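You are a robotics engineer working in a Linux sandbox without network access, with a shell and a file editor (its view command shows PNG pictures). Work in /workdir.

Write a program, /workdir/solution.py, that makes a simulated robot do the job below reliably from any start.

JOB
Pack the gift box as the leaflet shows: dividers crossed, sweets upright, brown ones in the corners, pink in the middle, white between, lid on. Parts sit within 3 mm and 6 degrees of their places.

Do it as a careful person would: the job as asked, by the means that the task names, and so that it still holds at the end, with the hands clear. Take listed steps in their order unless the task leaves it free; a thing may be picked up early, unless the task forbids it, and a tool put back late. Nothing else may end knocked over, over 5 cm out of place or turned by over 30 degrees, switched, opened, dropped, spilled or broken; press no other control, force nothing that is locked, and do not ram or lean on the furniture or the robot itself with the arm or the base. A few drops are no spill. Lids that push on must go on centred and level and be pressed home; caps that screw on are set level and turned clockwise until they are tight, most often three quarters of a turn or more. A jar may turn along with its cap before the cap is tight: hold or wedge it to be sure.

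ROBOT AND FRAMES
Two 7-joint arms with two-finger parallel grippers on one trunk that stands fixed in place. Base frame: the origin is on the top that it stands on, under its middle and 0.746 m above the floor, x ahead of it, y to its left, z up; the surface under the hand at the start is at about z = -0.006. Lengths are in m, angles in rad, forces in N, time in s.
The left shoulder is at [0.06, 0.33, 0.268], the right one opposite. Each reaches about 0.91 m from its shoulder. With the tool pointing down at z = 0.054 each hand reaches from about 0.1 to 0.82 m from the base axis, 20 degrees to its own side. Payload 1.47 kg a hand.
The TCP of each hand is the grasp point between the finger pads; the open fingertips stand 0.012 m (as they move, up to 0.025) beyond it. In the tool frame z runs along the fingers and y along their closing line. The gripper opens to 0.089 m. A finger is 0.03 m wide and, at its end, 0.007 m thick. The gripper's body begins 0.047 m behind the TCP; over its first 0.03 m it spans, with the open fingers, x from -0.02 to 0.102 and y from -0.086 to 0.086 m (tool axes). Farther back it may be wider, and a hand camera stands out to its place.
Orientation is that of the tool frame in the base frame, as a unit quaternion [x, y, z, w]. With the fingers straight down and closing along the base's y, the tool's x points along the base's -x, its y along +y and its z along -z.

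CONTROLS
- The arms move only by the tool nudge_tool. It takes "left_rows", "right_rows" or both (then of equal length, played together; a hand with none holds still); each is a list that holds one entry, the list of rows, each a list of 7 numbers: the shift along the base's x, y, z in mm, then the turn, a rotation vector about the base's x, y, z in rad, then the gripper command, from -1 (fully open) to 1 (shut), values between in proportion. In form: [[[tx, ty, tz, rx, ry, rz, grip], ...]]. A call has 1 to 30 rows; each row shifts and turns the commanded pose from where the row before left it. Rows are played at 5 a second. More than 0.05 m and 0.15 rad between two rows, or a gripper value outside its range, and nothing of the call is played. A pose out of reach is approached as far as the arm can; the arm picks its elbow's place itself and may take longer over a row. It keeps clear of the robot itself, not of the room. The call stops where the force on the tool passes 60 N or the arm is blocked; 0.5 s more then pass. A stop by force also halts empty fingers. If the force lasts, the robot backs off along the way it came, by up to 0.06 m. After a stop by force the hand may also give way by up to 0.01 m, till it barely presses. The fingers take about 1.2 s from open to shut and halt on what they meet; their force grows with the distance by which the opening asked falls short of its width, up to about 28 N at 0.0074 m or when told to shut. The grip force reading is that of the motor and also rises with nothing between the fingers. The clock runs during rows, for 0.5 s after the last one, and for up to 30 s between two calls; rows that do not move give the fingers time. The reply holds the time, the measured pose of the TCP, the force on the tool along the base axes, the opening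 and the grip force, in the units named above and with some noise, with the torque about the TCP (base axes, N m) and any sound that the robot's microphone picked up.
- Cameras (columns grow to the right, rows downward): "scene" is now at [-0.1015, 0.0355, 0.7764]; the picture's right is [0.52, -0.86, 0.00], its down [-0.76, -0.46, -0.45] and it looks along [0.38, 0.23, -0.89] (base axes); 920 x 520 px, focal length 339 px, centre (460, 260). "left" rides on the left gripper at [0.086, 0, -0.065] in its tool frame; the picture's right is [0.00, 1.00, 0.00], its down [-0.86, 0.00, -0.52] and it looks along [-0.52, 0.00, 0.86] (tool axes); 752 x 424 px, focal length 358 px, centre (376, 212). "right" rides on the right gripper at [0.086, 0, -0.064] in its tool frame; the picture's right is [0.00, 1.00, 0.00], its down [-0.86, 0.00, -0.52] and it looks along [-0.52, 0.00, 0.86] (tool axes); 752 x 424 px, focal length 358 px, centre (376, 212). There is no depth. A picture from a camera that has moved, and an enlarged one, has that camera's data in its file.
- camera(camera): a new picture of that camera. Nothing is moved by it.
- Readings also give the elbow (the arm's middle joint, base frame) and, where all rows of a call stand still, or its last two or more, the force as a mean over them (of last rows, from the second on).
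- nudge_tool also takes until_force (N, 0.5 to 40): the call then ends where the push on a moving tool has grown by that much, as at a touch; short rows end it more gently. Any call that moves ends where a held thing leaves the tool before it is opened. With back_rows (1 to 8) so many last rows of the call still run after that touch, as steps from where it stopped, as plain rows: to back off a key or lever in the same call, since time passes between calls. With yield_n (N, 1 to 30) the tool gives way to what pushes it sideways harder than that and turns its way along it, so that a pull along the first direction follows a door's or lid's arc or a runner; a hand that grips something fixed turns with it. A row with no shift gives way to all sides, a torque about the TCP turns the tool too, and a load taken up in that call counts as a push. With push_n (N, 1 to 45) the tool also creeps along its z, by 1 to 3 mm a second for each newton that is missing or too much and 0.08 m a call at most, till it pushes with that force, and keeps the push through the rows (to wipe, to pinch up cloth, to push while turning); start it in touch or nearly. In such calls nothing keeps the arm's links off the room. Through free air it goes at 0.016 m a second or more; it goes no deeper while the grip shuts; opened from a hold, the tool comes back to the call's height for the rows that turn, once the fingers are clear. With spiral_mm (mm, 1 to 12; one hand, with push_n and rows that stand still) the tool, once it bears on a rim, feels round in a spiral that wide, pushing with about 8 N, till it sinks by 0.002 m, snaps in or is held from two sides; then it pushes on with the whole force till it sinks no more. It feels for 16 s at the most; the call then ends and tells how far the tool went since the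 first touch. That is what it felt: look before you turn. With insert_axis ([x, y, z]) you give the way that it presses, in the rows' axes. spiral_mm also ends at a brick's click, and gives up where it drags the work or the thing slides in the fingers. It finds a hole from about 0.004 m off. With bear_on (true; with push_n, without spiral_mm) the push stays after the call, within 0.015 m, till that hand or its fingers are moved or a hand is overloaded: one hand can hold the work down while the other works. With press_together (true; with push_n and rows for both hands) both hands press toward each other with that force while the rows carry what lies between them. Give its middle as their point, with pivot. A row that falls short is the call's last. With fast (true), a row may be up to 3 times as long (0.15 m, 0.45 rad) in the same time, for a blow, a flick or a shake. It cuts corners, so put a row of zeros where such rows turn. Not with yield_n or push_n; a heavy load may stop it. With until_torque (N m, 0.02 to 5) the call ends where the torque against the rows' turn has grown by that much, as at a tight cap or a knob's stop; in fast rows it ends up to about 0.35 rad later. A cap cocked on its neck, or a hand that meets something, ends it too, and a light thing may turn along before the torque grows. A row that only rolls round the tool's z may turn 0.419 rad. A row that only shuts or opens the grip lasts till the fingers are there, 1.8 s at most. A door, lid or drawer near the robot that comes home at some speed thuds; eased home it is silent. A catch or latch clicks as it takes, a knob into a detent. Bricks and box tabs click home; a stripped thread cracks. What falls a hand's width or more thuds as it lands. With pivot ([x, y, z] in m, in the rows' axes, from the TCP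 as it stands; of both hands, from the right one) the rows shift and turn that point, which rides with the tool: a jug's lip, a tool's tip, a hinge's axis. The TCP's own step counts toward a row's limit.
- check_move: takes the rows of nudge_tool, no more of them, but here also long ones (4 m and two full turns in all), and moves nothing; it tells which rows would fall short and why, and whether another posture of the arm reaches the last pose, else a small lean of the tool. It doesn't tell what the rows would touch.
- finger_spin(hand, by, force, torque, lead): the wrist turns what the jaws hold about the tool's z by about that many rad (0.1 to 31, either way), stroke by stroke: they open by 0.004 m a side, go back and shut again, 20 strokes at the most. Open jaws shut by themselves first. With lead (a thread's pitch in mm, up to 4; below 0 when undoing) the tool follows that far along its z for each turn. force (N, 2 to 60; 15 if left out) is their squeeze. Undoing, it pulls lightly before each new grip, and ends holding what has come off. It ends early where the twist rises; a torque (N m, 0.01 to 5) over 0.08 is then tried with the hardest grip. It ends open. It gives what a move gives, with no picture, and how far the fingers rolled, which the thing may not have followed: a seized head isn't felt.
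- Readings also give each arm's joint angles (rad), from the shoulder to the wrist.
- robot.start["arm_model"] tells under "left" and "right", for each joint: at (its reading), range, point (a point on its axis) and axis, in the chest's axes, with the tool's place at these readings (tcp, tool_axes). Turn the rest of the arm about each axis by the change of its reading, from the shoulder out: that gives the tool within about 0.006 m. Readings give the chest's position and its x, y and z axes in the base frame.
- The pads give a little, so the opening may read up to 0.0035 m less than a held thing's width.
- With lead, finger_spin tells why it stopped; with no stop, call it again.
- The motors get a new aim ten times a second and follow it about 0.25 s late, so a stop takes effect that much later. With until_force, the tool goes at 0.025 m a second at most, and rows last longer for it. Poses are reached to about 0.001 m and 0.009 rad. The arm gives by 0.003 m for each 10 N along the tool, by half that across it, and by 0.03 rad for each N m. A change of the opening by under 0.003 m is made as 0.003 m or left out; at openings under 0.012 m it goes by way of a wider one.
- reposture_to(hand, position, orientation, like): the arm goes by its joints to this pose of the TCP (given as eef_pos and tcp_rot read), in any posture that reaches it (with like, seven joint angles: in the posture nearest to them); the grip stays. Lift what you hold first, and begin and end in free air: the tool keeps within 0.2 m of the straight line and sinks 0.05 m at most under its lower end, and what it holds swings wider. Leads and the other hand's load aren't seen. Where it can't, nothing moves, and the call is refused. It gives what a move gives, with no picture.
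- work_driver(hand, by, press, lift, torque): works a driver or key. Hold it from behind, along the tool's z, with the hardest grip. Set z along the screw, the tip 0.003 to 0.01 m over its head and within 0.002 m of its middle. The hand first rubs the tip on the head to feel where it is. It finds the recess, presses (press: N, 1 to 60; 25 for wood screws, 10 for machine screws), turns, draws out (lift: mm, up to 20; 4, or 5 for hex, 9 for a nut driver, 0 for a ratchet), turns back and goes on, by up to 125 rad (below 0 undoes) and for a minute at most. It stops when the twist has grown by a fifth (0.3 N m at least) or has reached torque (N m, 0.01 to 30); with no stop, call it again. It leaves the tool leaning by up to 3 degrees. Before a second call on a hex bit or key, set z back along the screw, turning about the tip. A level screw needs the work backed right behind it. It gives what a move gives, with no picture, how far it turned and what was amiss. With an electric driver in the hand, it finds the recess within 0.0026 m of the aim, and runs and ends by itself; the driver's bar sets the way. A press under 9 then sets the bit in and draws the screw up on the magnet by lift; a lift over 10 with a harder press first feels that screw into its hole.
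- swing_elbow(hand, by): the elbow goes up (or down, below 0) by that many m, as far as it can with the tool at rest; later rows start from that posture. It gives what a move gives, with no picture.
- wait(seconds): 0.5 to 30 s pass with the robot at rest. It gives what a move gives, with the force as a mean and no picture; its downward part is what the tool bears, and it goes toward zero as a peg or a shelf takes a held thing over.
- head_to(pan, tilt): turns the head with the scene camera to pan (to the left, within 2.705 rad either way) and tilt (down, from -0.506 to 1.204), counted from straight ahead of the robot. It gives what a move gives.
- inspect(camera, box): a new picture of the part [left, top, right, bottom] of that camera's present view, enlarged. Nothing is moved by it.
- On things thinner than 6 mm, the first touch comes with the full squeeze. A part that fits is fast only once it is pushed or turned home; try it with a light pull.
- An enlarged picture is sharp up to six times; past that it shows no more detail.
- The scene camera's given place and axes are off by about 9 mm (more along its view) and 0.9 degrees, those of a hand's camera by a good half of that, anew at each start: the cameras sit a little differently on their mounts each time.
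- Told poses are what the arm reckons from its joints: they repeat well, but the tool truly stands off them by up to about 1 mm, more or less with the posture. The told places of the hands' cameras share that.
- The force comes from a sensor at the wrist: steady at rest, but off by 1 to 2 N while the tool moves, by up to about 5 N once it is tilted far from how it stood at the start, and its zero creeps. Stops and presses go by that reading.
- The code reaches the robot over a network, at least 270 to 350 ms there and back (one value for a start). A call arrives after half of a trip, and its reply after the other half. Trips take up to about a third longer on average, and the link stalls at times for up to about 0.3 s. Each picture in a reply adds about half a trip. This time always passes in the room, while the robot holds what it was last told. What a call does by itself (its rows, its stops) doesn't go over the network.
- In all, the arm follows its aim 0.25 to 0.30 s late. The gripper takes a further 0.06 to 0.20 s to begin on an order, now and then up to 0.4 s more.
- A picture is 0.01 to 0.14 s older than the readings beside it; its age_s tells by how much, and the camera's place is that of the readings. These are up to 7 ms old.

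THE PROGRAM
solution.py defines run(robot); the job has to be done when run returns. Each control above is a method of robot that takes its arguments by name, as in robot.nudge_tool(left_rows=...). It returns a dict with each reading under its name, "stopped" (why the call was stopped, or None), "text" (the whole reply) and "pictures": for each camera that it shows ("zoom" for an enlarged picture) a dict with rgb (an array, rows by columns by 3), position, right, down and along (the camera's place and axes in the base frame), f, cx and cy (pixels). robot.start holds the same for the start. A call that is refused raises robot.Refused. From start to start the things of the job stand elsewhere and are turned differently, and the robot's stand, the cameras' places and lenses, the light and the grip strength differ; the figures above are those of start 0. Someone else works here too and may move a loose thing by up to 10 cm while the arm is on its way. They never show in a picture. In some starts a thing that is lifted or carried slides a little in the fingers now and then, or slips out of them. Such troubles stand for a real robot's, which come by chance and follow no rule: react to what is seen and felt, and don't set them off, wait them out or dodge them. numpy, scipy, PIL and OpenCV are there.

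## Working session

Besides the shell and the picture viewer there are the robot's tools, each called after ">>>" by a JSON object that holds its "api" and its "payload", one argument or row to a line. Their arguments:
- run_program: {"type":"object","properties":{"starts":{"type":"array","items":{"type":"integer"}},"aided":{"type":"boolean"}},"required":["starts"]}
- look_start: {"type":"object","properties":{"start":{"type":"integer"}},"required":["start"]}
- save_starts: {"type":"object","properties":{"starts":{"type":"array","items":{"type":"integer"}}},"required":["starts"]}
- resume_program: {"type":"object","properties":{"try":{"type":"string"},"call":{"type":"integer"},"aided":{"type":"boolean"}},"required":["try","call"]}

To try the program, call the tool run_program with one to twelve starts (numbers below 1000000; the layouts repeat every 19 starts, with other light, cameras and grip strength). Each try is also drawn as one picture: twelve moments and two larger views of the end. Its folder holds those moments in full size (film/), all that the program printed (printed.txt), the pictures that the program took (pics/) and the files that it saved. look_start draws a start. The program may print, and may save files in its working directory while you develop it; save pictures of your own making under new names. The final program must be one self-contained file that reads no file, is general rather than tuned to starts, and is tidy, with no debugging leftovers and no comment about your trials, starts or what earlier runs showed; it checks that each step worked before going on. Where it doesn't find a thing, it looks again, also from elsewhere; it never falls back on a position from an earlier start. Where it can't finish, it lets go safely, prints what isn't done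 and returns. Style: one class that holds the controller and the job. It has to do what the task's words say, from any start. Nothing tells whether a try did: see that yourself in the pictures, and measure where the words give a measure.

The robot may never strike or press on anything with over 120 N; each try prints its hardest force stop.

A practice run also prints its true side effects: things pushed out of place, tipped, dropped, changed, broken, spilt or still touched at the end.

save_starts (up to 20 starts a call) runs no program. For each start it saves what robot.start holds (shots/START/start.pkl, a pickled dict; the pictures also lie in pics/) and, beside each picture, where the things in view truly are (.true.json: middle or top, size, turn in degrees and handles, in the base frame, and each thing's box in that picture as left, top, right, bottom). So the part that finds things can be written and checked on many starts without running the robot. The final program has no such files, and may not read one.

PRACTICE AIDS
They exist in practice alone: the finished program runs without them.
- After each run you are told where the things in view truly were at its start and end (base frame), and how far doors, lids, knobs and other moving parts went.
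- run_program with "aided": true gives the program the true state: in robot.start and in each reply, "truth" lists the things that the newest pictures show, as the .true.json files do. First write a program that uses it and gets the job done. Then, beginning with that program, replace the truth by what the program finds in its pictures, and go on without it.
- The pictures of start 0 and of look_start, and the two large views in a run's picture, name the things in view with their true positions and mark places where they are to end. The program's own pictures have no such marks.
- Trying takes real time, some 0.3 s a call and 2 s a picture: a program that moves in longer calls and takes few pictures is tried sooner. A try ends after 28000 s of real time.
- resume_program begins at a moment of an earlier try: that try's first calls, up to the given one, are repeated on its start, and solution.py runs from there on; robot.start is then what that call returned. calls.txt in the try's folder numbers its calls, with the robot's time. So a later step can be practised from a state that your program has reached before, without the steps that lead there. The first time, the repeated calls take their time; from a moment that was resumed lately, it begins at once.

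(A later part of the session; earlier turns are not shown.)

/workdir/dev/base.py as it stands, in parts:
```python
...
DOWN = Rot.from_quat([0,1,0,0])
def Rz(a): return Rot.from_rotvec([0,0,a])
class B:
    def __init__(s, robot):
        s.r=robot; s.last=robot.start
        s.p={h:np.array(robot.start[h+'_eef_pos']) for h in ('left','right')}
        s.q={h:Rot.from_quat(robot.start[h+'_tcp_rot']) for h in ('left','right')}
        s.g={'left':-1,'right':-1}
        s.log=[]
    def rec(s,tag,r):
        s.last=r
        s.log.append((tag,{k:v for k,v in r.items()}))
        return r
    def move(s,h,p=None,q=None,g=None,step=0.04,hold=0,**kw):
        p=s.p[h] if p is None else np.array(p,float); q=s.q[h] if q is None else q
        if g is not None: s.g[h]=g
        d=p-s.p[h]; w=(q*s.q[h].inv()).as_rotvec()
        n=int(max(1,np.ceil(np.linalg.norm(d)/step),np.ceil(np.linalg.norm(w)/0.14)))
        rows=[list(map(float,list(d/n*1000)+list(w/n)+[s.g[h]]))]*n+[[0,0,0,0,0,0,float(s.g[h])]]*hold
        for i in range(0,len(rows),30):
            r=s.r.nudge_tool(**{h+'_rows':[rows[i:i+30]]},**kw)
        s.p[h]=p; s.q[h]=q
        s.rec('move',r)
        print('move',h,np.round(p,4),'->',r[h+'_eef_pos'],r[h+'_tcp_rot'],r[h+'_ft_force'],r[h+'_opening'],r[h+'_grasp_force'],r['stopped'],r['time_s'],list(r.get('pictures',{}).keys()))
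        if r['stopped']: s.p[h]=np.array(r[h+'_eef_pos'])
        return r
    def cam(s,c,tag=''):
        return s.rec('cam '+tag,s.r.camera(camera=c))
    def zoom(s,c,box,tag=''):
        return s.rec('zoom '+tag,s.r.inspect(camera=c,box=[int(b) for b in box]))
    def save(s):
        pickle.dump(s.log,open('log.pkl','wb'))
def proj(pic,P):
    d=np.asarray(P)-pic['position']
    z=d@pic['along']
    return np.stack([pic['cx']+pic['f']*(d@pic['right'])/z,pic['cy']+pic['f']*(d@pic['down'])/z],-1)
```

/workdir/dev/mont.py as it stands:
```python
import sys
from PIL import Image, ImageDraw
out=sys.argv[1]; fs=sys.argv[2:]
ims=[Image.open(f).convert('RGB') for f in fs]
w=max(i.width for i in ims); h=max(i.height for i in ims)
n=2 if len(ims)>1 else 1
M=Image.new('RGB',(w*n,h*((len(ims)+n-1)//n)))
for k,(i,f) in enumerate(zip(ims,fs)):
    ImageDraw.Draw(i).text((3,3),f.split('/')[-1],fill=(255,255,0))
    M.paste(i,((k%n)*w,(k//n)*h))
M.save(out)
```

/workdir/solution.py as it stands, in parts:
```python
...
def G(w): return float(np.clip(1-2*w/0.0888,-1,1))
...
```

```bash
cd /workdir; cat > dev/m1.py <<'EOF'
import sys; sys.argv=['x','runs/003_start6','[.271,.011,-.001,-106]']
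import io,contextlib
with contextlib.redirect_stdout(io.StringIO()): from ba import *
Z=[r['pictures']['zoom'] for t,r in log if t.startswith('zoom')]
def mk(p): return dict(p=p,R=Rot.from_matrix(np.array([p['right'],p['down'],p['along']]).T).as_matrix(),t=p['position'])
def ray(v,u):
    R,t=cam(v,x[:6]); p=v['p']; d=(np.array(u)-[p['cx']-.5,p['cy']-.5])/p['f']; d=d/(1+x[12]+x[13]*d@d); return t,R@np.r_[d,1]
B=Rot.from_rotvec([0,0,x[9]+np.pi]); c=x[6:9]+[0,.0002,0]
def hit(v,u,ax,val):
    t,d=ray(v,u); t=B.inv().apply(t-c); d=B.inv().apply(d); return (t+d*(val-t[ax])/d[ax])*1000
v=mk(Z[2])
for zf in (.003,.0045):
  print('wall',hit(v,(1150-752,568-424),2,zf))
  for u in [(909,541),(943,541),(974,542),(1009,542),(1331,544),(1365,544),(1397,544),(1430,544)]: print(hit(v,(u[0]-752,u[1]-424),2,zf))
for u in [(926,682),(957,683),(882,712),(890,712),(985,713),(996,713),(1385,686),(1415,686)]: print(hit(v,(u[0]-752,u[1]-424),0,.0665))
for u in [(889,743),(989,744)]: print(hit(v,(u[0]-752,u[1]-424),0,.072))
v=mk(Z[0])
for u in [(1012,163),(1047,290)]: print(hit(v,(u[0]-752,u[1]),1,-.072))
for u in [(1077,165),(1112,290),(1110,187),(1118,228)]: print(hit(v,(u[0]-752,u[1]),1,-.0665))
# fingers
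F=[v for v in V if v['tag']=='cam fingers']
import cv2
M=np.vstack([np.hstack([cv2.resize(((v['p']['rgb'][230:424,176:576]/255.)**.5*255).astype(np.uint8),None,fx=2,fy=2) for v in F[i:i+2]]) for i in (0,2,4)])
cv2.imwrite('pics/a.png',M[...,::-1])
for v in F:
    R,t=cam(v,x[:6]); print(v['Q'].inv().apply(t-v['tcp'])*1000)
v=F[3]
for u in [(311,1106),(330,1106),(336,1110),(438,1110),(443,1106),(462,1106),(285,1149),(490,1149)]:
    t,d=ray(v,(u[0],u[1]-848)); t=v['Q'].inv().apply(t-v['tcp']); d=v['Q'].inv().apply(d); print(u,(t+d*(.0245-t[2])/d[2])*1000,(t+d*(.015-t[0])/d[0])*1000)
EOF
cd /workdir; PYTHONPATH=dev python dev/m1.py
```

```text
Traceback (most recent call last):
  File "/workdir/dev/m1.py", line 3, in <module>
    with contextlib.redirect_stdout(io.StringIO()): from ba import *
                                                    ^^^^^^^^^^^^^^^^
  File "/workdir/dev/ba.py", line 1, in <module>
    import pickle, numpy as np, cv2, sys
ModuleNotFoundError: No module named 'cv2'
```

View /workdir/pics/a.png

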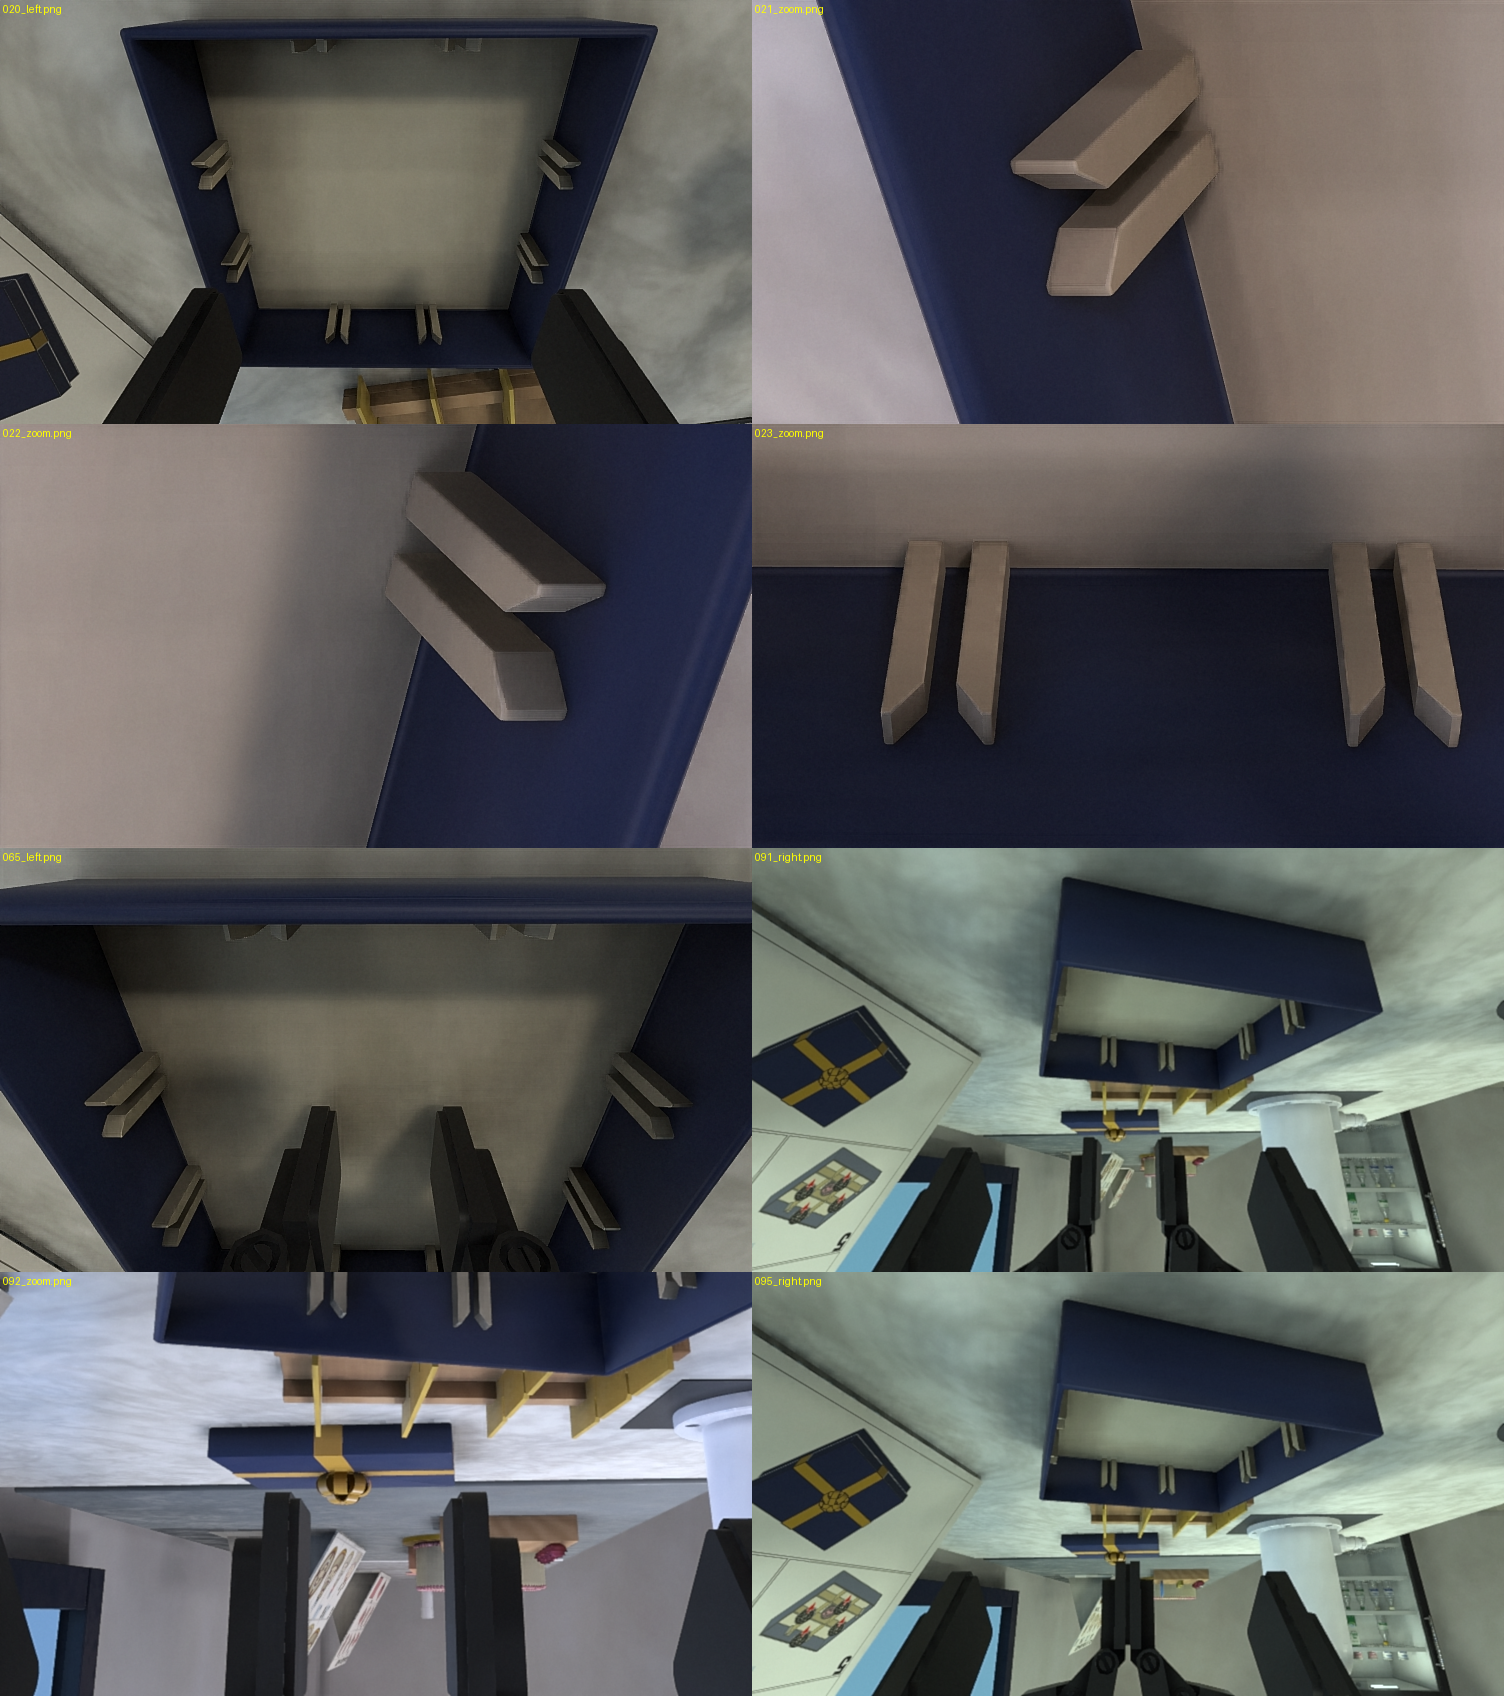

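```bash
cd /workdir; python dev/m1.py
```

```text
wall [73.42 -2.22  3.  ]
[ 69.17 -30.07   3.  ]
[ 69.15 -26.14   3.  ]
[ 69.3  -22.56   3.  ]
[ 69.28 -18.51   3.  ]
[69.44 18.66  3.  ]
[69.42 22.57  3.  ]
[69.41 26.26  3.  ]
[69.39 30.05  3.  ]
wall [71.83 -2.22  4.5 ]
[ 67.63 -29.79   4.5 ]
[ 67.61 -25.89   4.5 ]
[ 67.75 -22.35   4.5 ]
[ 67.73 -18.34   4.5 ]
[67.89 18.45  4.5 ]
[67.88 22.32  4.5 ]
[67.86 25.97  4.5 ]
[67.85 29.73  4.5 ]
[ 66.5  -25.48  25.41]
[ 66.5  -22.24  25.52]
[ 66.5  -29.57  29.23]
[ 66.5  -28.75  29.22]
[ 66.5  -19.03  29.29]
[ 66.5  -17.91  29.29]
[66.5  22.14 25.69]
[66.5  25.24 25.67]
[ 72.   -29.35  28.67]
[ 72.   -18.93  28.74]
[-29.42 -72.    28.47]
[-18.94 -72.    28.82]
[-29.78 -66.5   29.69]
[-19.35 -66.5   29.61]
[-26.26 -66.5   25.8 ]
[-23.   -66.5   26.25]
[ 80.77  -1.31 -59.77]
[ 80.96  -1.37 -59.87]
[ 80.88  -1.73 -59.99]
[ 80.83  -1.19 -60.09]
[ 80.77  -1.38 -60.09]
[ 80.74  -1.48 -59.89]
(311, 1106) [ 12.48 -21.87  24.5 ] [ 15.   -21.11  21.38]
(330, 1106) [ 12.48 -16.08  24.5 ] [ 15.   -15.53  21.38]
(336, 1110) [ 10.92 -14.35  24.5 ] [ 15.   -13.58  19.56]
(438, 1110) [10.92 16.86 24.5 ] [15.   15.81 19.56]
(443, 1106) [12.48 18.24 24.5 ] [15.   17.52 21.38]
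(462, 1106) [12.48 24.   24.5 ] [15.   23.06 21.38]
(285, 1149) [ -5.71 -32.36  24.5 ] [ 15.   -24.9    4.26]
(490, 1149) [-5.61 35.41 24.5 ] [15.   26.68  4.33]
```

```bash
cd /workdir; sed -i "s/^        print('move'.*/        if s.v: print('move',h,np.round(p,4),'->',r[h+'_eef_pos'],r[h+'_ft_force'],r[h+'_opening'],r[h+'_grasp_force'],(r['stopped'] or '')[:90],r['time_s'])/; s/^class B:/class B:\n    v=False/" dev/base.py; echo 'def G(w): return float(np.clip(1-2*w/0.0888,-1,1))' >> dev/base.py
cat dev/base.py > solution.py; cat >> solution.py <<'EOF'
def run(robot):
    b=B(robot)
    def truth(c):
        return b.cam(c)['truth']
    T=robot.start['truth']
    sw=[t for t in T if t['name'].endswith('sweet')]
    b.move('left',[0.40,0.30,0.30])
    h='right'; R=Rz(-0.3)*DOWN
    def st(tag):
        r=b.last; print(tag,r[h+'_eef_pos'],r[h+'_ft_force'],r[h+'_opening'],r[h+'_grasp_force'],r['stopped'])
    plan=[(8,.013,[.033,.032,.031,.030]),(7,.013,[.029]),(6,.013,[.027]),(5,.013,[0]),(4,.018,[.031,.030,.029,.028]),(3,.022,[.030,.028,.026]),(2,.026,[.028,.026,.024,.022,.020]),(1,.006,[.033,.032,.031,.030])]
    for i,tip,ws in plan:
        c=np.array(sw[i]['centre']); z=sw[i]['foot_top_z'][0]
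        b.move(h,[c[0],c[1],z+0.07],R,g=G(0.045),hold=3)
        t=min((t for t in truth(h) if t['name'].endswith('sweet')),key=lambda t:np.linalg.norm(t['centre']-c)); c=np.array(t['centre'])
        print('SWEET',i,tip,t)
        b.move(h,[c[0],c[1],z+0.0245+tip],step=0.01,hold=1); st('at')
        for w in ws:
            b.move(h,g=G(0.040),hold=1)
            b.move(h,g=G(w),hold=3); st('ask %.4f'%w)
        b.move(h,b.p[h]+[0,0,0.008],step=0.004,hold=10); st('lifted')
        t=min((t for t in truth(h) if t['name'].endswith('sweet')),key=lambda t:np.linalg.norm(t['centre']-c)); print(t)
        b.move(h,g=G(0.034),hold=3); st('released'); print([l for l in b.last['text'].split('\n') if not l.startswith(('left_','right_','chest','head','time'))])
        b.move(h,[c[0],c[1],z+0.07])
    c=np.array(sw[6]['centre'])
    b.move(h,[c[0]+0.01,c[1],0.06],Rot.from_rotvec([0,-0.6,0])*DOWN,g=-1,hold=3); r=b.cam(h); u=proj(r['pictures'][h],c); b.zoom(h,[u[0]-100,u[1]-56,u[0]+100,u[1]+56])
    b.move(h,[0.35,-0.3,0.2],DOWN)
    h='left'
    for k in range(2):
        t=[t for t in (T if k==0 else truth(h)) if t['name']=='gift box lid'][0]; print(t)
        c=np.array(t['centre']); z=t['foot_top_z'][0]; R=Rz(np.radians((t['yaw']-45)%90+45))*DOWN
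        b.move(h,[c[0],c[1],z+0.08],R,g=1,hold=3)
    b.move(h,[c[0],c[1],z+0.05],step=0.0012,until_force=3); st('bow top')
    b.move(h,[c[0],c[1],z+0.07]); b.move(h,g=G(0.06),hold=1)
    b.move(h,[c[0],c[1],z+0.035],step=0.0012,until_force=3); st('lid top')
    b.move(h,b.p[h]+[0,0,0.005]); b.cam(h)
    for w in (.044,.040,.036,.032,.028):
        b.move(h,g=G(w),hold=3); st('ask %.4f'%w)
    b.move(h,b.p[h]+[0,0,0.05],step=0.01,hold=5); st('lifted'); print([t for t in truth(h) if t['name']=='gift box lid'])
    b.move(h,b.p[h]-[0,0,0.055],step=0.004,until_force=3); st('down')
    b.move(h,g=G(0.06),hold=1); b.move(h,b.p[h]+[0,0,0.1])
    b.save()
EOF
```

```text
(no output)
```

>>> {"api": "run_program", "payload": {
  "starts": [6],
  "aided": true
}}

```text
start 6: the program ran to its end; ended at 216 s after 126 calls; force stops 0; side effects: none; picture: runs/004_start6/film.png
truly, at the start (base frame, m): gift box middle [0.271, 0.011, 0.019], turned -106.0 degrees; gold divider middle [0.191, 0.21, 0.016], turned -93.0 degrees; gold divider middle [0.236, 0.208, 0.016], turned -93.0 degrees; gold divider middle [0.281, 0.205, 0.016], turned -93.0 degrees; gold divider middle [0.326, 0.202, 0.016], turned -93.0 degrees; chocolate sweet middle [0.19, -0.175, 0.019], turned 148.0 degrees; chocolate sweet middle [0.194, -0.239, 0.019], turned -165.0 degrees; chocolate sweet middle [0.197, -0.303, 0.019], turned -118.0 degrees; chocolate sweet middle [0.254, -0.172, 0.019], turned -71.0 degrees; coconut sweet middle [0.258, -0.235, 0.019], turned -24.0 degrees; coconut sweet middle [0.261, -0.299, 0.019], turned 23.0 degrees; coconut sweet middle [0.318, -0.168, 0.019], turned 70.0 degrees; coconut sweet middle [0.322, -0.232, 0.019], turned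 117.0 degrees; strawberry sweet middle [0.325, -0.296, 0.019], turned 164.0 degrees; gift box lid middle [0.325, 0.459, 0.02], turned -175.0 degrees; leaflet middle [0.553, -0.078, 0.132], turned -83.0 degrees
truly, at the end (base frame, m): gift box middle [0.271, 0.011, 0.019], turned -106.0 degrees; gold divider middle [0.191, 0.21, 0.016], turned -93.0 degrees; gold divider middle [0.236, 0.208, 0.016], turned -93.0 degrees; gold divider middle [0.281, 0.205, 0.016], turned -93.0 degrees; gold divider middle [0.326, 0.202, 0.016], turned -93.0 degrees; chocolate sweet middle [0.19, -0.175, 0.019], turned 148.0 degrees; chocolate sweet middle [0.196, -0.231, 0.019], turned -165.0 degrees; chocolate sweet middle [0.197, -0.303, 0.019], turned -118.0 degrees; chocolate sweet middle [0.254, -0.171, 0.019], turned -71.0 degrees; coconut sweet middle [0.26, -0.231, 0.019], turned -26.0 degrees; coconut sweet middle [0.261, -0.297, 0.019], turned 25.0 degrees; coconut sweet middle [0.318, -0.166, 0.019], turned 70.0 degrees; coconut sweet middle [0.323, -0.229, 0.019], turned 118.0 degrees; strawberry sweet middle [0.325, -0.296, 0.019], turned 164.0 degrees; gift box lid middle [0.324, 0.459, 0.02], turned -175.0 degrees; steel sweet tray middle [0.258, -0.235, 0.003], turned -87.0 degrees
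2104, -0.2801, 0.0779] [0.1, 0.0, -0.4] 0.0341 0.0 None
["right joints allow a turn about the tool's z of: [4.712, -0.175]"]
SWEET 1 0.006 {'name': 'chocolate sweet', 'centre': [0.194, -0.239, 0.019], 'size': [0.032, 0.032, 0.031], 'yaw': -165.0, 'tilt': 0, 'foot_top_z': [0.003, 0.035]}
at [0.2066, -0.2176, 0.0556] [-3.0, -5.6, 21.4] 0.0476 6.5 None
ask 0.0330 [0.2067, -0.2163, 0.0508] [0.2, -1.6, 4.8] 0.0356 1.3 None
ask 0.0320 [0.2066, -0.2167, 0.0521] [-0.7, -1.3, 5.2] 0.0341 1.4 None
ask 0.0310 [0.207, -0.2169, 0.054] [-0.8, -1.5, 5.9] 0.0328 1.0 None
ask 0.0300 [0.2072, -0.2167, 0.0565] [-0.7, -1.1, 6.3] 0.0308 0.7 None
lifted [0.2077, -0.2159, 0.0589] [0.3, 0.7, 2.7] 0.03 0.0 None
{'name': 'chocolate sweet', 'centre': [0.197, -0.228, 0.019], 'size': [0.032, 0.032, 0.031], 'yaw': -165.0, 'tilt': 2, 'foot_top_z': [0.003, 0.035]}
released [0.2066, -0.216, 0.0586] [0.6, 0.7, 3.1] 0.0341 0.1 None
["right joints allow a turn about the tool's z of: [4.712, -1.745]"]
{'name': 'gift box lid', 'centre': [0.325, 0.459, 0.02], 'size': [0.158, 0.158, 0.041], 'yaw': -175.0, 'tilt': 0, 'foot_top_z': [-0.001, 0.04]}
{'name': 'gift box lid', 'centre': [0.325, 0.459, 0.02], 'size': [0.158, 0.158, 0.041], 'yaw': -175.0, 'tilt': 0, 'foot_top_z': [-0.001, 0.04]}
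bow top [0.3258, 0.4592, 0.0645] [-0.1, -0.5, 0.4] 0.0 19.8 stopped in row 15 (left hand): the force on the tool changed by as much as was asked; the commanded pose now lies on the row's line, as far along as the tool got
lid top [0.3243, 0.4597, 0.0406] [0.0, -0.6, 0.3] 0.0595 0.1 stopped in row 26 (left hand): the force on the tool changed by as much as was asked; the commanded pose now lies on the row's line, as far along as the tool got
ask 0.0440 [0.3242, 0.4594, 0.0456] [-0.2, -0.7, 0.1] 0.0436 0.1 None
ask 0.0400 [0.3242, 0.4594, 0.0456] [-0.3, -0.6, 0.1] 0.0396 0.1 None
ask 0.0360 [0.3242, 0.4594, 0.0456] [-0.4, -0.6, 0.2] 0.0376 4.4 None
ask 0.0320 [0.3242, 0.4593, 0.0457] [-0.2, -0.7, 0.0] 0.0376 17.5 None
ask 0.0280 [0.3242, 0.4594, 0.0457] [-0.4, -0.8, 0.1] 0.0376 27.5 None
lifted [0.3236, 0.4592, 0.0956] [-0.4, -0.4, -0.9] 0.0376 27.2 None
[{'name': 'gift box lid', 'centre': [0.324, 0.459, 0.07], 'size': [0.158, 0.158, 0.041], 'yaw': -175.0, 'tilt': 0, 'foot_top_z': [0.049, 0.09]}]
down [0.3242, 0.4598, 0.0457] [-0.4, -0.8, 0.9] 0.0376 28.0 stopped in row 14 (left hand): the force on the tool changed by as much as was asked; the commanded pose now lies on the row's line, as far along as the tool got
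```

```bash
cd /workdir; cut -c1-220 runs/004_start6/printed.txt;  ls runs/004_start6/pics/*.png | xargs -n1 basename | tr '\n' ' '
```

```text
SWEET 8 0.013 {'name': 'strawberry sweet', 'centre': [0.325, -0.296, 0.019], 'size': [0.032, 0.032, 0.031], 'yaw': 164.0, 'tilt': 0, 'foot_top_z': [0.003, 0.035]}
at [0.3249, -0.2963, 0.0406] [-0.1, 0.0, -0.2] 0.0452 0.1 None
ask 0.0330 [0.3248, -0.2962, 0.0406] [0.1, -0.1, 0.0] 0.0331 0.1 None
ask 0.0320 [0.3249, -0.2962, 0.0405] [0.1, -0.1, -0.2] 0.0324 0.1 None
ask 0.0310 [0.3249, -0.2962, 0.0404] [0.0, 0.0, 0.1] 0.0316 0.8 None
ask 0.0300 [0.3249, -0.2963, 0.0403] [0.0, 0.1, 0.1] 0.0308 2.0 None
lifted [0.325, -0.2963, 0.0489] [-0.1, 0.1, -0.2] 0.0308 2.4 None
{'name': 'strawberry sweet', 'centre': [0.325, -0.296, 0.027], 'size': [0.032, 0.032, 0.031], 'yaw': 164.0, 'tilt': 0, 'foot_top_z': [0.012, 0.043]}
released [0.325, -0.2963, 0.0488] [0.3, 0.1, -0.1] 0.0345 0.0 None
["right joints allow a turn about the tool's z of: [6.283, -1.222]"]
SWEET 7 0.013 {'name': 'coconut sweet', 'centre': [0.322, -0.232, 0.019], 'size': [0.032, 0.032, 0.031], 'yaw': 117.0, 'tilt': 0, 'foot_top_z': [0.003, 0.035]}
at [0.3221, -0.232, 0.0405] [-0.1, 0.0, 0.1] 0.0456 0.0 None
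ask 0.0290 [0.3221, -0.232, 0.0405] [0.1, 0.3, 0.2] 0.0308 7.5 None
lifted [0.3221, -0.2326, 0.0484] [0.0, -0.2, -0.1] 0.0308 7.5 None
{'name': 'coconut sweet', 'centre': [0.322, -0.231, 0.027], 'size': [0.032, 0.032, 0.031], 'yaw': 118.0, 'tilt': 0, 'foot_top_z': [0.011, 0.042]}
released [0.3221, -0.2326, 0.0484] [0.2, 0.0, 0.0] 0.0345 0.1 None
["right joints allow a turn about the tool's z of: [5.411, -1.396]"]
SWEET 6 0.013 {'name': 'coconut sweet', 'centre': [0.318, -0.168, 0.019], 'size': [0.032, 0.032, 0.031], 'yaw': 70.0, 'tilt': 0, 'foot_top_z': [0.003, 0.035]}
at [0.3181, -0.1676, 0.041] [0.0, 0.0, 0.2] 0.0452 0.1 None
ask 0.0270 [0.318, -0.1677, 0.0408] [0.2, -0.1, 0.2] 0.0316 15.4 None
lifted [0.3182, -0.1682, 0.0488] [0.2, 0.0, -0.3] 0.0316 15.8 None
{'name': 'coconut sweet', 'centre': [0.318, -0.167, 0.027], 'size': [0.032, 0.032, 0.031], 'yaw': 70.0, 'tilt': 0, 'foot_top_z': [0.011, 0.042]}
released [0.3182, -0.1682, 0.0488] [0.3, -0.1, -0.2] 0.0335 0.0 None
["right joints allow a turn about the tool's z of: [5.236, -1.571]"]
SWEET 5 0.013 {'name': 'coconut sweet', 'centre': [0.261, -0.299, 0.019], 'size': [0.032, 0.032, 0.031], 'yaw': 23.0, 'tilt': 0, 'foot_top_z': [0.003, 0.035]}
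at [0.2611, -0.2989, 0.0408] [0.4, 0.0, 0.0] 0.0449 0.1 None
ask 0.0000 [0.261, -0.2989, 0.0407] [0.2, 0.2, 0.1] 0.0312 27.6 None
lifted [0.261, -0.2989, 0.0488] [0.4, 0.0, -0.3] 0.0312 27.7 None
{'name': 'coconut sweet', 'centre': [0.261, -0.299, 0.027], 'size': [0.032, 0.032, 0.031], 'yaw': 24.0, 'tilt': 0, 'foot_top_z': [0.011, 0.042]}
released [0.261, -0.299, 0.0488] [0.1, -0.2, -0.1] 0.0345 0.1 None
["right joints allow a turn about the tool's z of: [5.585, -1.222]"]
SWEET 4 0.018 {'name': 'coconut sweet', 'centre': [0.258, -0.235, 0.019], 'size': [0.032, 0.032, 0.031], 'yaw': -24.0, 'tilt': 0, 'foot_top_z': [0.003, 0.035]}
at [0.2579, -0.2347, 0.0456] [0.1, 0.1, -0.1] 0.0452 0.1 None
ask 0.0310 [0.2577, -0.2349, 0.0453] [0.1, 0.0, -0.2] 0.0312 0.1 None
ask 0.0300 [0.2577, -0.235, 0.0452] [0.2, 0.0, -0.1] 0.0304 0.2 None
ask 0.0290 [0.2577, -0.235, 0.0452] [0.0, 0.1, 0.3] 0.0296 1.2 None
ask 0.0280 [0.2577, -0.235, 0.0451] [0.0, -0.3, 0.1] 0.0296 4.1 None
lifted [0.2584, -0.2351, 0.0539] [0.0, 0.0, -0.2] 0.0296 4.0 None
{'name': 'coconut sweet', 'centre': [0.259, -0.234, 0.028], 'size': [0.032, 0.032, 0.031], 'yaw': -24.0, 'tilt': 0, 'foot_top_z': [0.012, 0.043]}
released [0.2583, -0.2351, 0.0538] [0.1, 0.0, -0.3] 0.0341 0.0 None
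["right joints allow a turn about the tool's z of: [5.76, -1.396]"]
SWEET 3 0.022 {'name': 'chocolate sweet', 'centre': [0.254, -0.172, 0.019], 'size': [0.032, 0.032, 0.031], 'yaw': -71.0, 'tilt': 0, 'foot_top_z': [0.003, 0.035]}
at [0.2547, -0.172, 0.05] [0.3, 0.1, -0.1] 0.0452 0.0 None
ask 0.0300 [0.2547, -0.172, 0.05] [0.2, 0.2, -0.1] 0.03 0.1 None
ask 0.0280 [0.2547, -0.1721, 0.0499] [0.2, 0.2, 0.0] 0.0279 0.1 None
ask 0.0260 [0.2546, -0.1721, 0.0499] [0.2, 0.0, -0.1] 0.026 0.1 None
lifted [0.2543, -0.1721, 0.0576] [0.0, 0.0, -0.1] 0.026 0.0 None
{'name': 'chocolate sweet', 'centre': [0.254, -0.171, 0.019], 'size': [0.032, 0.032, 0.031], 'yaw': -71.0, 'tilt': 0, 'foot_top_z': [0.003, 0.035]}
released [0.2543, -0.1721, 0.0576] [0.1, -0.1, -0.1] 0.0341 0.0 None
["right joints allow a turn about the tool's z of: [5.76, -1.745]"]
SWEET 2 0.026 {'name': 'chocolate sweet', 'centre': [0.197, -0.303, 0.019], 'size': [0.032, 0.032, 0.031], 'yaw': -118.0, 'tilt': 0, 'foot_top_z': [0.003, 0.035]}
at [0.2104, -0.2806, 0.0699] [0.2, 0.0, -0.1] 0.0452 0.1 None
ask 0.0280 [0.2105, -0.2805, 0.07] [0.1, 0.0, -0.2] 0.0279 0.0 None
ask 0.0260 [0.2105, -0.2805, 0.0699] [0.3, 0.1, -0.2] 0.026 0.1 None
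ask 0.0240 [0.2105, -0.2806, 0.0698] [0.3, -0.1, -0.1] 0.0241 0.0 None
ask 0.0220 [0.2105, -0.2806, 0.0697] [0.2, 0.2, 0.0] 0.022 0.0 None
ask 0.0200 [0.2104, -0.2806, 0.0696] [0.3, 0.1, 0.1] 0.02 0.1 None
lifted [0.2105, -0.2802, 0.0776] [0.2, -0.1, -0.1] 0.02 0.1 None
{'name': 'chocolate sweet', 'centre': [0.197, -0.303, 0.019], 'size': [0.032, 0.032, 0.031], 'yaw': -118.0, 'tilt': 0, 'foot_top_z': [0.003, 0.035]}
released [0.2104, -0.2801, 0.0779] [0.1, 0.0, -0.4] 0.0341 0.0 None
["right joints allow a turn about the tool's z of: [4.712, -0.175]"]
SWEET 1 0.006 {'name': 'chocolate sweet', 'centre': [0.194, -0.239, 0.019], 'size': [0.032, 0.032, 0.031], 'yaw': -165.0, 'tilt': 0, 'foot_top_z': [0.003, 0.035]}
at [0.2066, -0.2176, 0.0556] [-3.0, -5.6, 21.4] 0.0476 6.5 None
ask 0.0330 [0.2067, -0.2163, 0.0508] [0.2, -1.6, 4.8] 0.0356 1.3 None
ask 0.0320 [0.2066, -0.2167, 0.0521] [-0.7, -1.3, 5.2] 0.0341 1.4 None
ask 0.0310 [0.207, -0.2169, 0.054] [-0.8, -1.5, 5.9] 0.0328 1.0 None
ask 0.0300 [0.2072, -0.2167, 0.0565] [-0.7, -1.1, 6.3] 0.0308 0.7 None
lifted [0.2077, -0.2159, 0.0589] [0.3, 0.7, 2.7] 0.03 0.0 None
{'name': 'chocolate sweet', 'centre': [0.197, -0.228, 0.019], 'size': [0.032, 0.032, 0.031], 'yaw': -165.0, 'tilt': 2, 'foot_top_z': [0.003, 0.035]}
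released [0.2066, -0.216, 0.0586] [0.6, 0.7, 3.1] 0.0341 0.1 None
["right joints allow a turn about the tool's z of: [4.712, -1.745]"]
{'name': 'gift box lid', 'centre': [0.325, 0.459, 0.02], 'size': [0.158, 0.158, 0.041], 'yaw': -175.0, 'tilt': 0, 'foot_top_z': [-0.001, 0.04]}
{'name': 'gift box lid', 'centre': [0.325, 0.459, 0.02], 'size': [0.158, 0.158, 0.041], 'yaw': -175.0, 'tilt': 0, 'foot_top_z': [-0.001, 0.04]}
bow top [0.3258, 0.4592, 0.0645] [-0.1, -0.5, 0.4] 0.0 19.8 stopped in row 15 (left hand): the force on the tool changed by as much as was asked; the commanded pose now lies on the row's line, as far along as the tool go
lid top [0.3243, 0.4597, 0.0406] [0.0, -0.6, 0.3] 0.0595 0.1 stopped in row 26 (left hand): the force on the tool changed by as much as was asked; the commanded pose now lies on the row's line, as far along as the tool g
ask 0.0440 [0.3242, 0.4594, 0.0456] [-0.2, -0.7, 0.1] 0.0436 0.1 None
ask 0.0400 [0.3242, 0.4594, 0.0456] [-0.3, -0.6, 0.1] 0.0396 0.1 None
ask 0.0360 [0.3242, 0.4594, 0.0456] [-0.4, -0.6, 0.2] 0.0376 4.4 None
ask 0.0320 [0.3242, 0.4593, 0.0457] [-0.2, -0.7, 0.0] 0.0376 17.5 None
ask 0.0280 [0.3242, 0.4594, 0.0457] [-0.4, -0.8, 0.1] 0.0376 27.5 None
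lifted [0.3236, 0.4592, 0.0956] [-0.4, -0.4, -0.9] 0.0376 27.2 None
[{'name': 'gift box lid', 'centre': [0.324, 0.459, 0.07], 'size': [0.158, 0.158, 0.041], 'yaw': -175.0, 'tilt': 0, 'foot_top_z': [0.049, 0.09]}]
down [0.3242, 0.4598, 0.0457] [-0.4, -0.8, 0.9] 0.0376 28.0 stopped in row 14 (left hand): the force on the tool changed by as much as was asked; the commanded pose now lies on the row's line, as far along as the tool go
000_left.png 000_right.png 000_scene.png 004_right.png 018_right.png 023_right.png 030_right.png 034_right.png 041_right.png 046_right.png 053_right.png 057_right.png 072_right.png 077_right.png 089_right.png 093_right.png 109_right.png 114_right.png 128_right.png 132_right.png 133_zoom.png 137_left.png 145_left.png 153_left.png 
```

```bash
cd /workdir; P=runs/004_start6/pics; python dev/mont.py pics/a.png $P/018*.png $P/133*.png $P/145*.png $P/153*.png
```

```text
(no output)
```

View /workdir/pics/a.png

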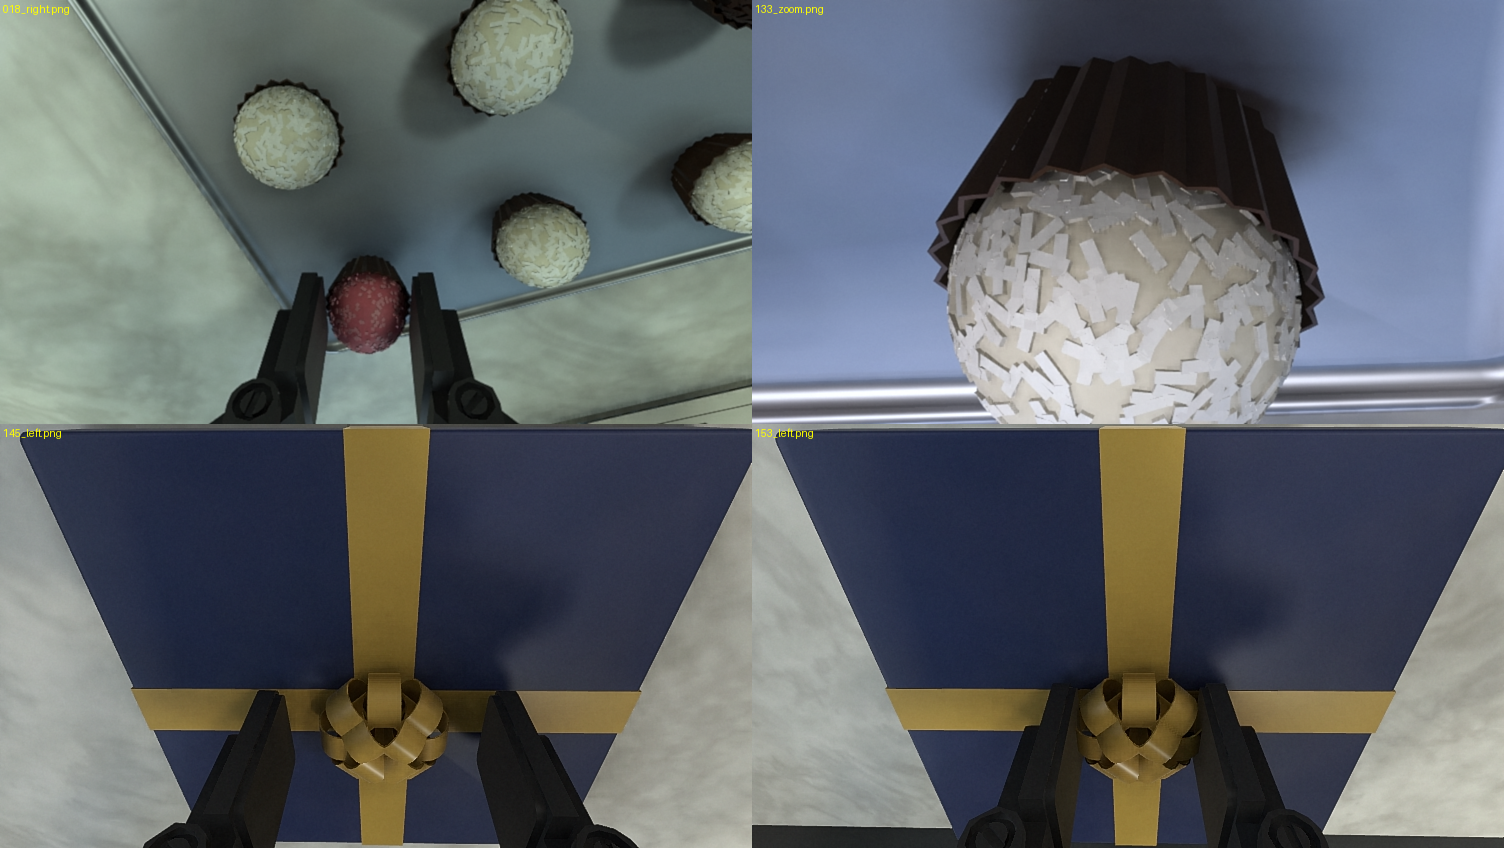

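```bash
cd /workdir; cat dev/base.py > solution.py; cat >> solution.py <<'EOF'
def run(robot):
    b=B(robot); h='left'
    b.move('right',[0.30,-0.62,0.30],Rz(-1.6)*DOWN); print(b.last['right_joint angles'])
    c=np.array([.271,.0116,-.0005]); by=np.radians(-16.1)
    def fine(p,R,v=False):
        b.move(h,p,R,hold=1)
        for k in range(5):
            e=p-np.array(b.last[h+'_eef_pos'])
            er=(R*Rot.from_quat(b.last[h+'_tcp_rot']).inv()).as_rotvec()
            if v: print('   err',np.round(e*1000,1),np.round(er*1000))
            if np.linalg.norm(e[:2])<.00025: break
            b.move(h,b.p[h]+e*[1,1,0],hold=1)
    n=0
    for yaw,ss in ((90,(21.5,23,24.5,26,27.5,29,-21.5,-23,-24.5,-26,-27.5,-29)),(45,(24,25.5,27,28.5,-24,-25.5,-27,-28.5)),(0,(14,15.5,17))):
        R=Rz(by+np.radians(yaw))*DOWN
        for s in ss:
            p=c+Rz(by).apply([np.sign(s)*.072-s/1000,0,0.070])
            b.g[h]=G(0.030); n+=1
            fine(p,R,n in (1,2,3,7,13,17))
            r=b.move(h,b.p[h]-[0,0,0.034],step=0.002,until_force=2)
            q=Rz(by).inv().apply(np.array(r[h+'_eef_pos'])-c)*1000
            print(yaw,s,'dist %.1f tip below rim %.1f'%(72-abs(q[0]),40-(q[2]-24.5)),r[h+'_ft_force'],r['stopped'] is not None)
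            b.move(h,np.r_[b.p[h][:2],0.07])
        print([t for t in b.cam(h)['truth'] if t['name']=='gift box'])
    b.move(h,[.3,.1,.15],Rz(1.57)*DOWN)
    def chk(h,pts):
        rows=[];p=b.p[h];q=b.q[h]
        for P,y in pts:
            Q=Rz(np.radians(y))*DOWN; rows.append(list(map(float,list((np.array(P)-p)*1000)+list((Q*q.inv()).as_rotvec())+[G(.02)]))); p=np.array(P);q=Q
        r=robot.check_move(**{h+'_rows':[rows]}); print(h,pts[-1],{k:v for k,v in r.items() if k not in('truth',)})
    chk(h,[((.3,.2,.1),90),((.3,.2,.03),90)])
    chk(h,[((.25,.3,.1),100),((.183,.309,.1),102),((.183,.309,.035),102)])
    chk(h,[((.3,.3,.1),50),((.3,.4,.1),0),((.3,.4,.1),-30)])
    b.move(h,[.3,.4,.3],Rz(1.57)*DOWN);b.move(h,[.3,.62,.3],Rz(1.57)*DOWN); print(b.last['left_joint angles'])
    for y in(-66,):
        chk('right',[((.35,-.2,.15),-70),((.3,.2,.1),y),((.157,.318,.1),y),((.157,.318,.035),y)])
        chk('right',[((.35,-.2,.15),-70),((.3,.2,.1),y),((.183,.309,.1),y),((.183,.309,.035),y)])
        chk('right',[((.35,-.2,.15),-70),((.3,.2,.1),y),((.239,.355,.1),y),((.239,.355,.035),y)])
    for P in ((.157,.318),(.183,.309),(.198,.337),(.239,.355),(.28,.374)):
        chk('right',[((.35,-.2,.15),-70),((.3,.1,.1),-160),((.3,.2,.1),-246),(P+(.1,),-246),(P+(.035,),-246)])
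    b.cam('scene')
EOF
```

```text
(no output)
```

>>> {"api": "run_program", "payload": {
  "starts": [6],
  "aided": true
}}

```text
start 6: the program ran to its end; ended at 248 s after 180 calls; force stops 0; side effects: none; picture: runs/005_start6/film.png
truly, at the start (base frame, m): gift box middle [0.271, 0.011, 0.019], turned -106.0 degrees; gold divider middle [0.191, 0.21, 0.016], turned -93.0 degrees; gold divider middle [0.236, 0.208, 0.016], turned -93.0 degrees; gold divider middle [0.281, 0.205, 0.016], turned -93.0 degrees; gold divider middle [0.326, 0.202, 0.016], turned -93.0 degrees; chocolate sweet middle [0.19, -0.175, 0.019], turned 148.0 degrees; chocolate sweet middle [0.194, -0.239, 0.019], turned -165.0 degrees; chocolate sweet middle [0.197, -0.303, 0.019], turned -118.0 degrees; chocolate sweet middle [0.254, -0.172, 0.019], turned -71.0 degrees; coconut sweet middle [0.258, -0.235, 0.019], turned -24.0 degrees; coconut sweet middle [0.261, -0.299, 0.019], turned 23.0 degrees; coconut sweet middle [0.318, -0.168, 0.019], turned 70.0 degrees; coconut sweet middle [0.322, -0.232, 0.019], turned 117.0 degrees; strawberry sweet middle [0.325, -0.296, 0.019], turned 164.0 degrees; gift box lid middle [0.325, 0.459, 0.02], turned -175.0 degrees; leaflet middle [0.553, -0.078, 0.132], turned -83.0 degrees
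truly, at the end (base frame, m): gift box middle [0.27, 0.011, 0.019], turned -106.0 degrees; gold divider middle [0.191, 0.21, 0.016], turned -93.0 degrees; gold divider middle [0.236, 0.208, 0.016], turned -93.0 degrees; gold divider middle [0.281, 0.205, 0.016], turned -93.0 degrees; gold divider middle [0.326, 0.202, 0.016], turned -93.0 degrees; chocolate sweet middle [0.19, -0.175, 0.019], turned 148.0 degrees; chocolate sweet middle [0.194, -0.239, 0.019], turned -165.0 degrees; chocolate sweet middle [0.197, -0.303, 0.019], turned -118.0 degrees; chocolate sweet middle [0.254, -0.172, 0.019], turned -71.0 degrees; coconut sweet middle [0.258, -0.235, 0.019], turned -24.0 degrees; coconut sweet middle [0.261, -0.299, 0.019], turned 23.0 degrees; coconut sweet middle [0.318, -0.168, 0.019], turned 70.0 degrees; coconut sweet middle [0.322, -0.232, 0.019], turned 117.0 degrees; strawberry sweet middle [0.325, -0.296, 0.019], turned 164.0 degrees; gift box lid middle [0.325, 0.459, 0.02], turned -175.0 degrees
row 3: the arm would meet the robot's body; short by 0.009 m and 0.0 rad; no clear posture reaches the last pose from here)", 'right hand would fall short': "row 3, 4 (row 3: the arm would meet the robot's body; short by 0.009 m and 0.0 rad; no clear posture reaches the last pose from here)", 'pictures': {}}
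right ((0.239, 0.355, 0.035), -66) {'stopped': None, 'text': 'every row is in reach', 'every row is in reach': '', 'pictures': {}}
right ((0.157, 0.318, 0.035), -246) {'stopped': None, 'text': "right hand would fall short: row 4, 5 (row 4: the arm would meet the robot's body; short by 0.036 m and 0.0 rad; no clear posture reaches the last pose from here)", 'right hand would fall short': "row 4, 5 (row 4: the arm would meet the robot's body; short by 0.036 m and 0.0 rad; no clear posture reaches the last pose from here)", 'pictures': {}}
right ((0.183, 0.309, 0.035), -246) {'stopped': None, 'text': "right hand would fall short: row 4, 5 (row 4: the arm would meet the robot's body; short by 0.009 m and 0.0 rad; no clear posture reaches the last pose from here)", 'right hand would fall short': "row 4, 5 (row 4: the arm would meet the robot's body; short by 0.009 m and 0.0 rad; no clear posture reaches the last pose from here)", 'pictures': {}}
right ((0.198, 0.337, 0.035), -246) {'stopped': None, 'text': "right hand would fall short: row 4, 5 (row 4: the arm would meet the robot's body; short by 0.011 m and 0.0 rad; no clear posture reaches the last pose from here; it does with the tool turned by [0.192, 0.489, 0.0] rad about the base axes)", 'right hand would fall short': "row 4, 5 (row 4: the arm would meet the robot's body; short by 0.011 m and 0.0 rad; no clear posture reaches the last pose from here; it does with the tool turned by [0.192, 0.489, 0.0] rad about the base axes)", 'pictures': {}}
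right ((0.239, 0.355, 0.035), -246) {'stopped': None, 'text': 'every row is in reach', 'every row is in reach': '', 'pictures': {}}
right ((0.28, 0.374, 0.035), -246) {'stopped': None, 'text': 'right hand would fall short: row 4, 5 (row 4: the arm is stretched; short by 0.022 m and 0.0 rad; no clear posture reaches the last pose from here; it does with the tool turned by [0.244, -0.087, 0.0] rad about the base axes)', 'right hand would fall short': 'row 4, 5 (row 4: the arm is stretched; short by 0.022 m and 0.0 rad; no clear posture reaches the last pose from here; it does with the tool turned by [0.244, -0.087, 0.0] rad about the base axes)', 'pictures': {}}
```

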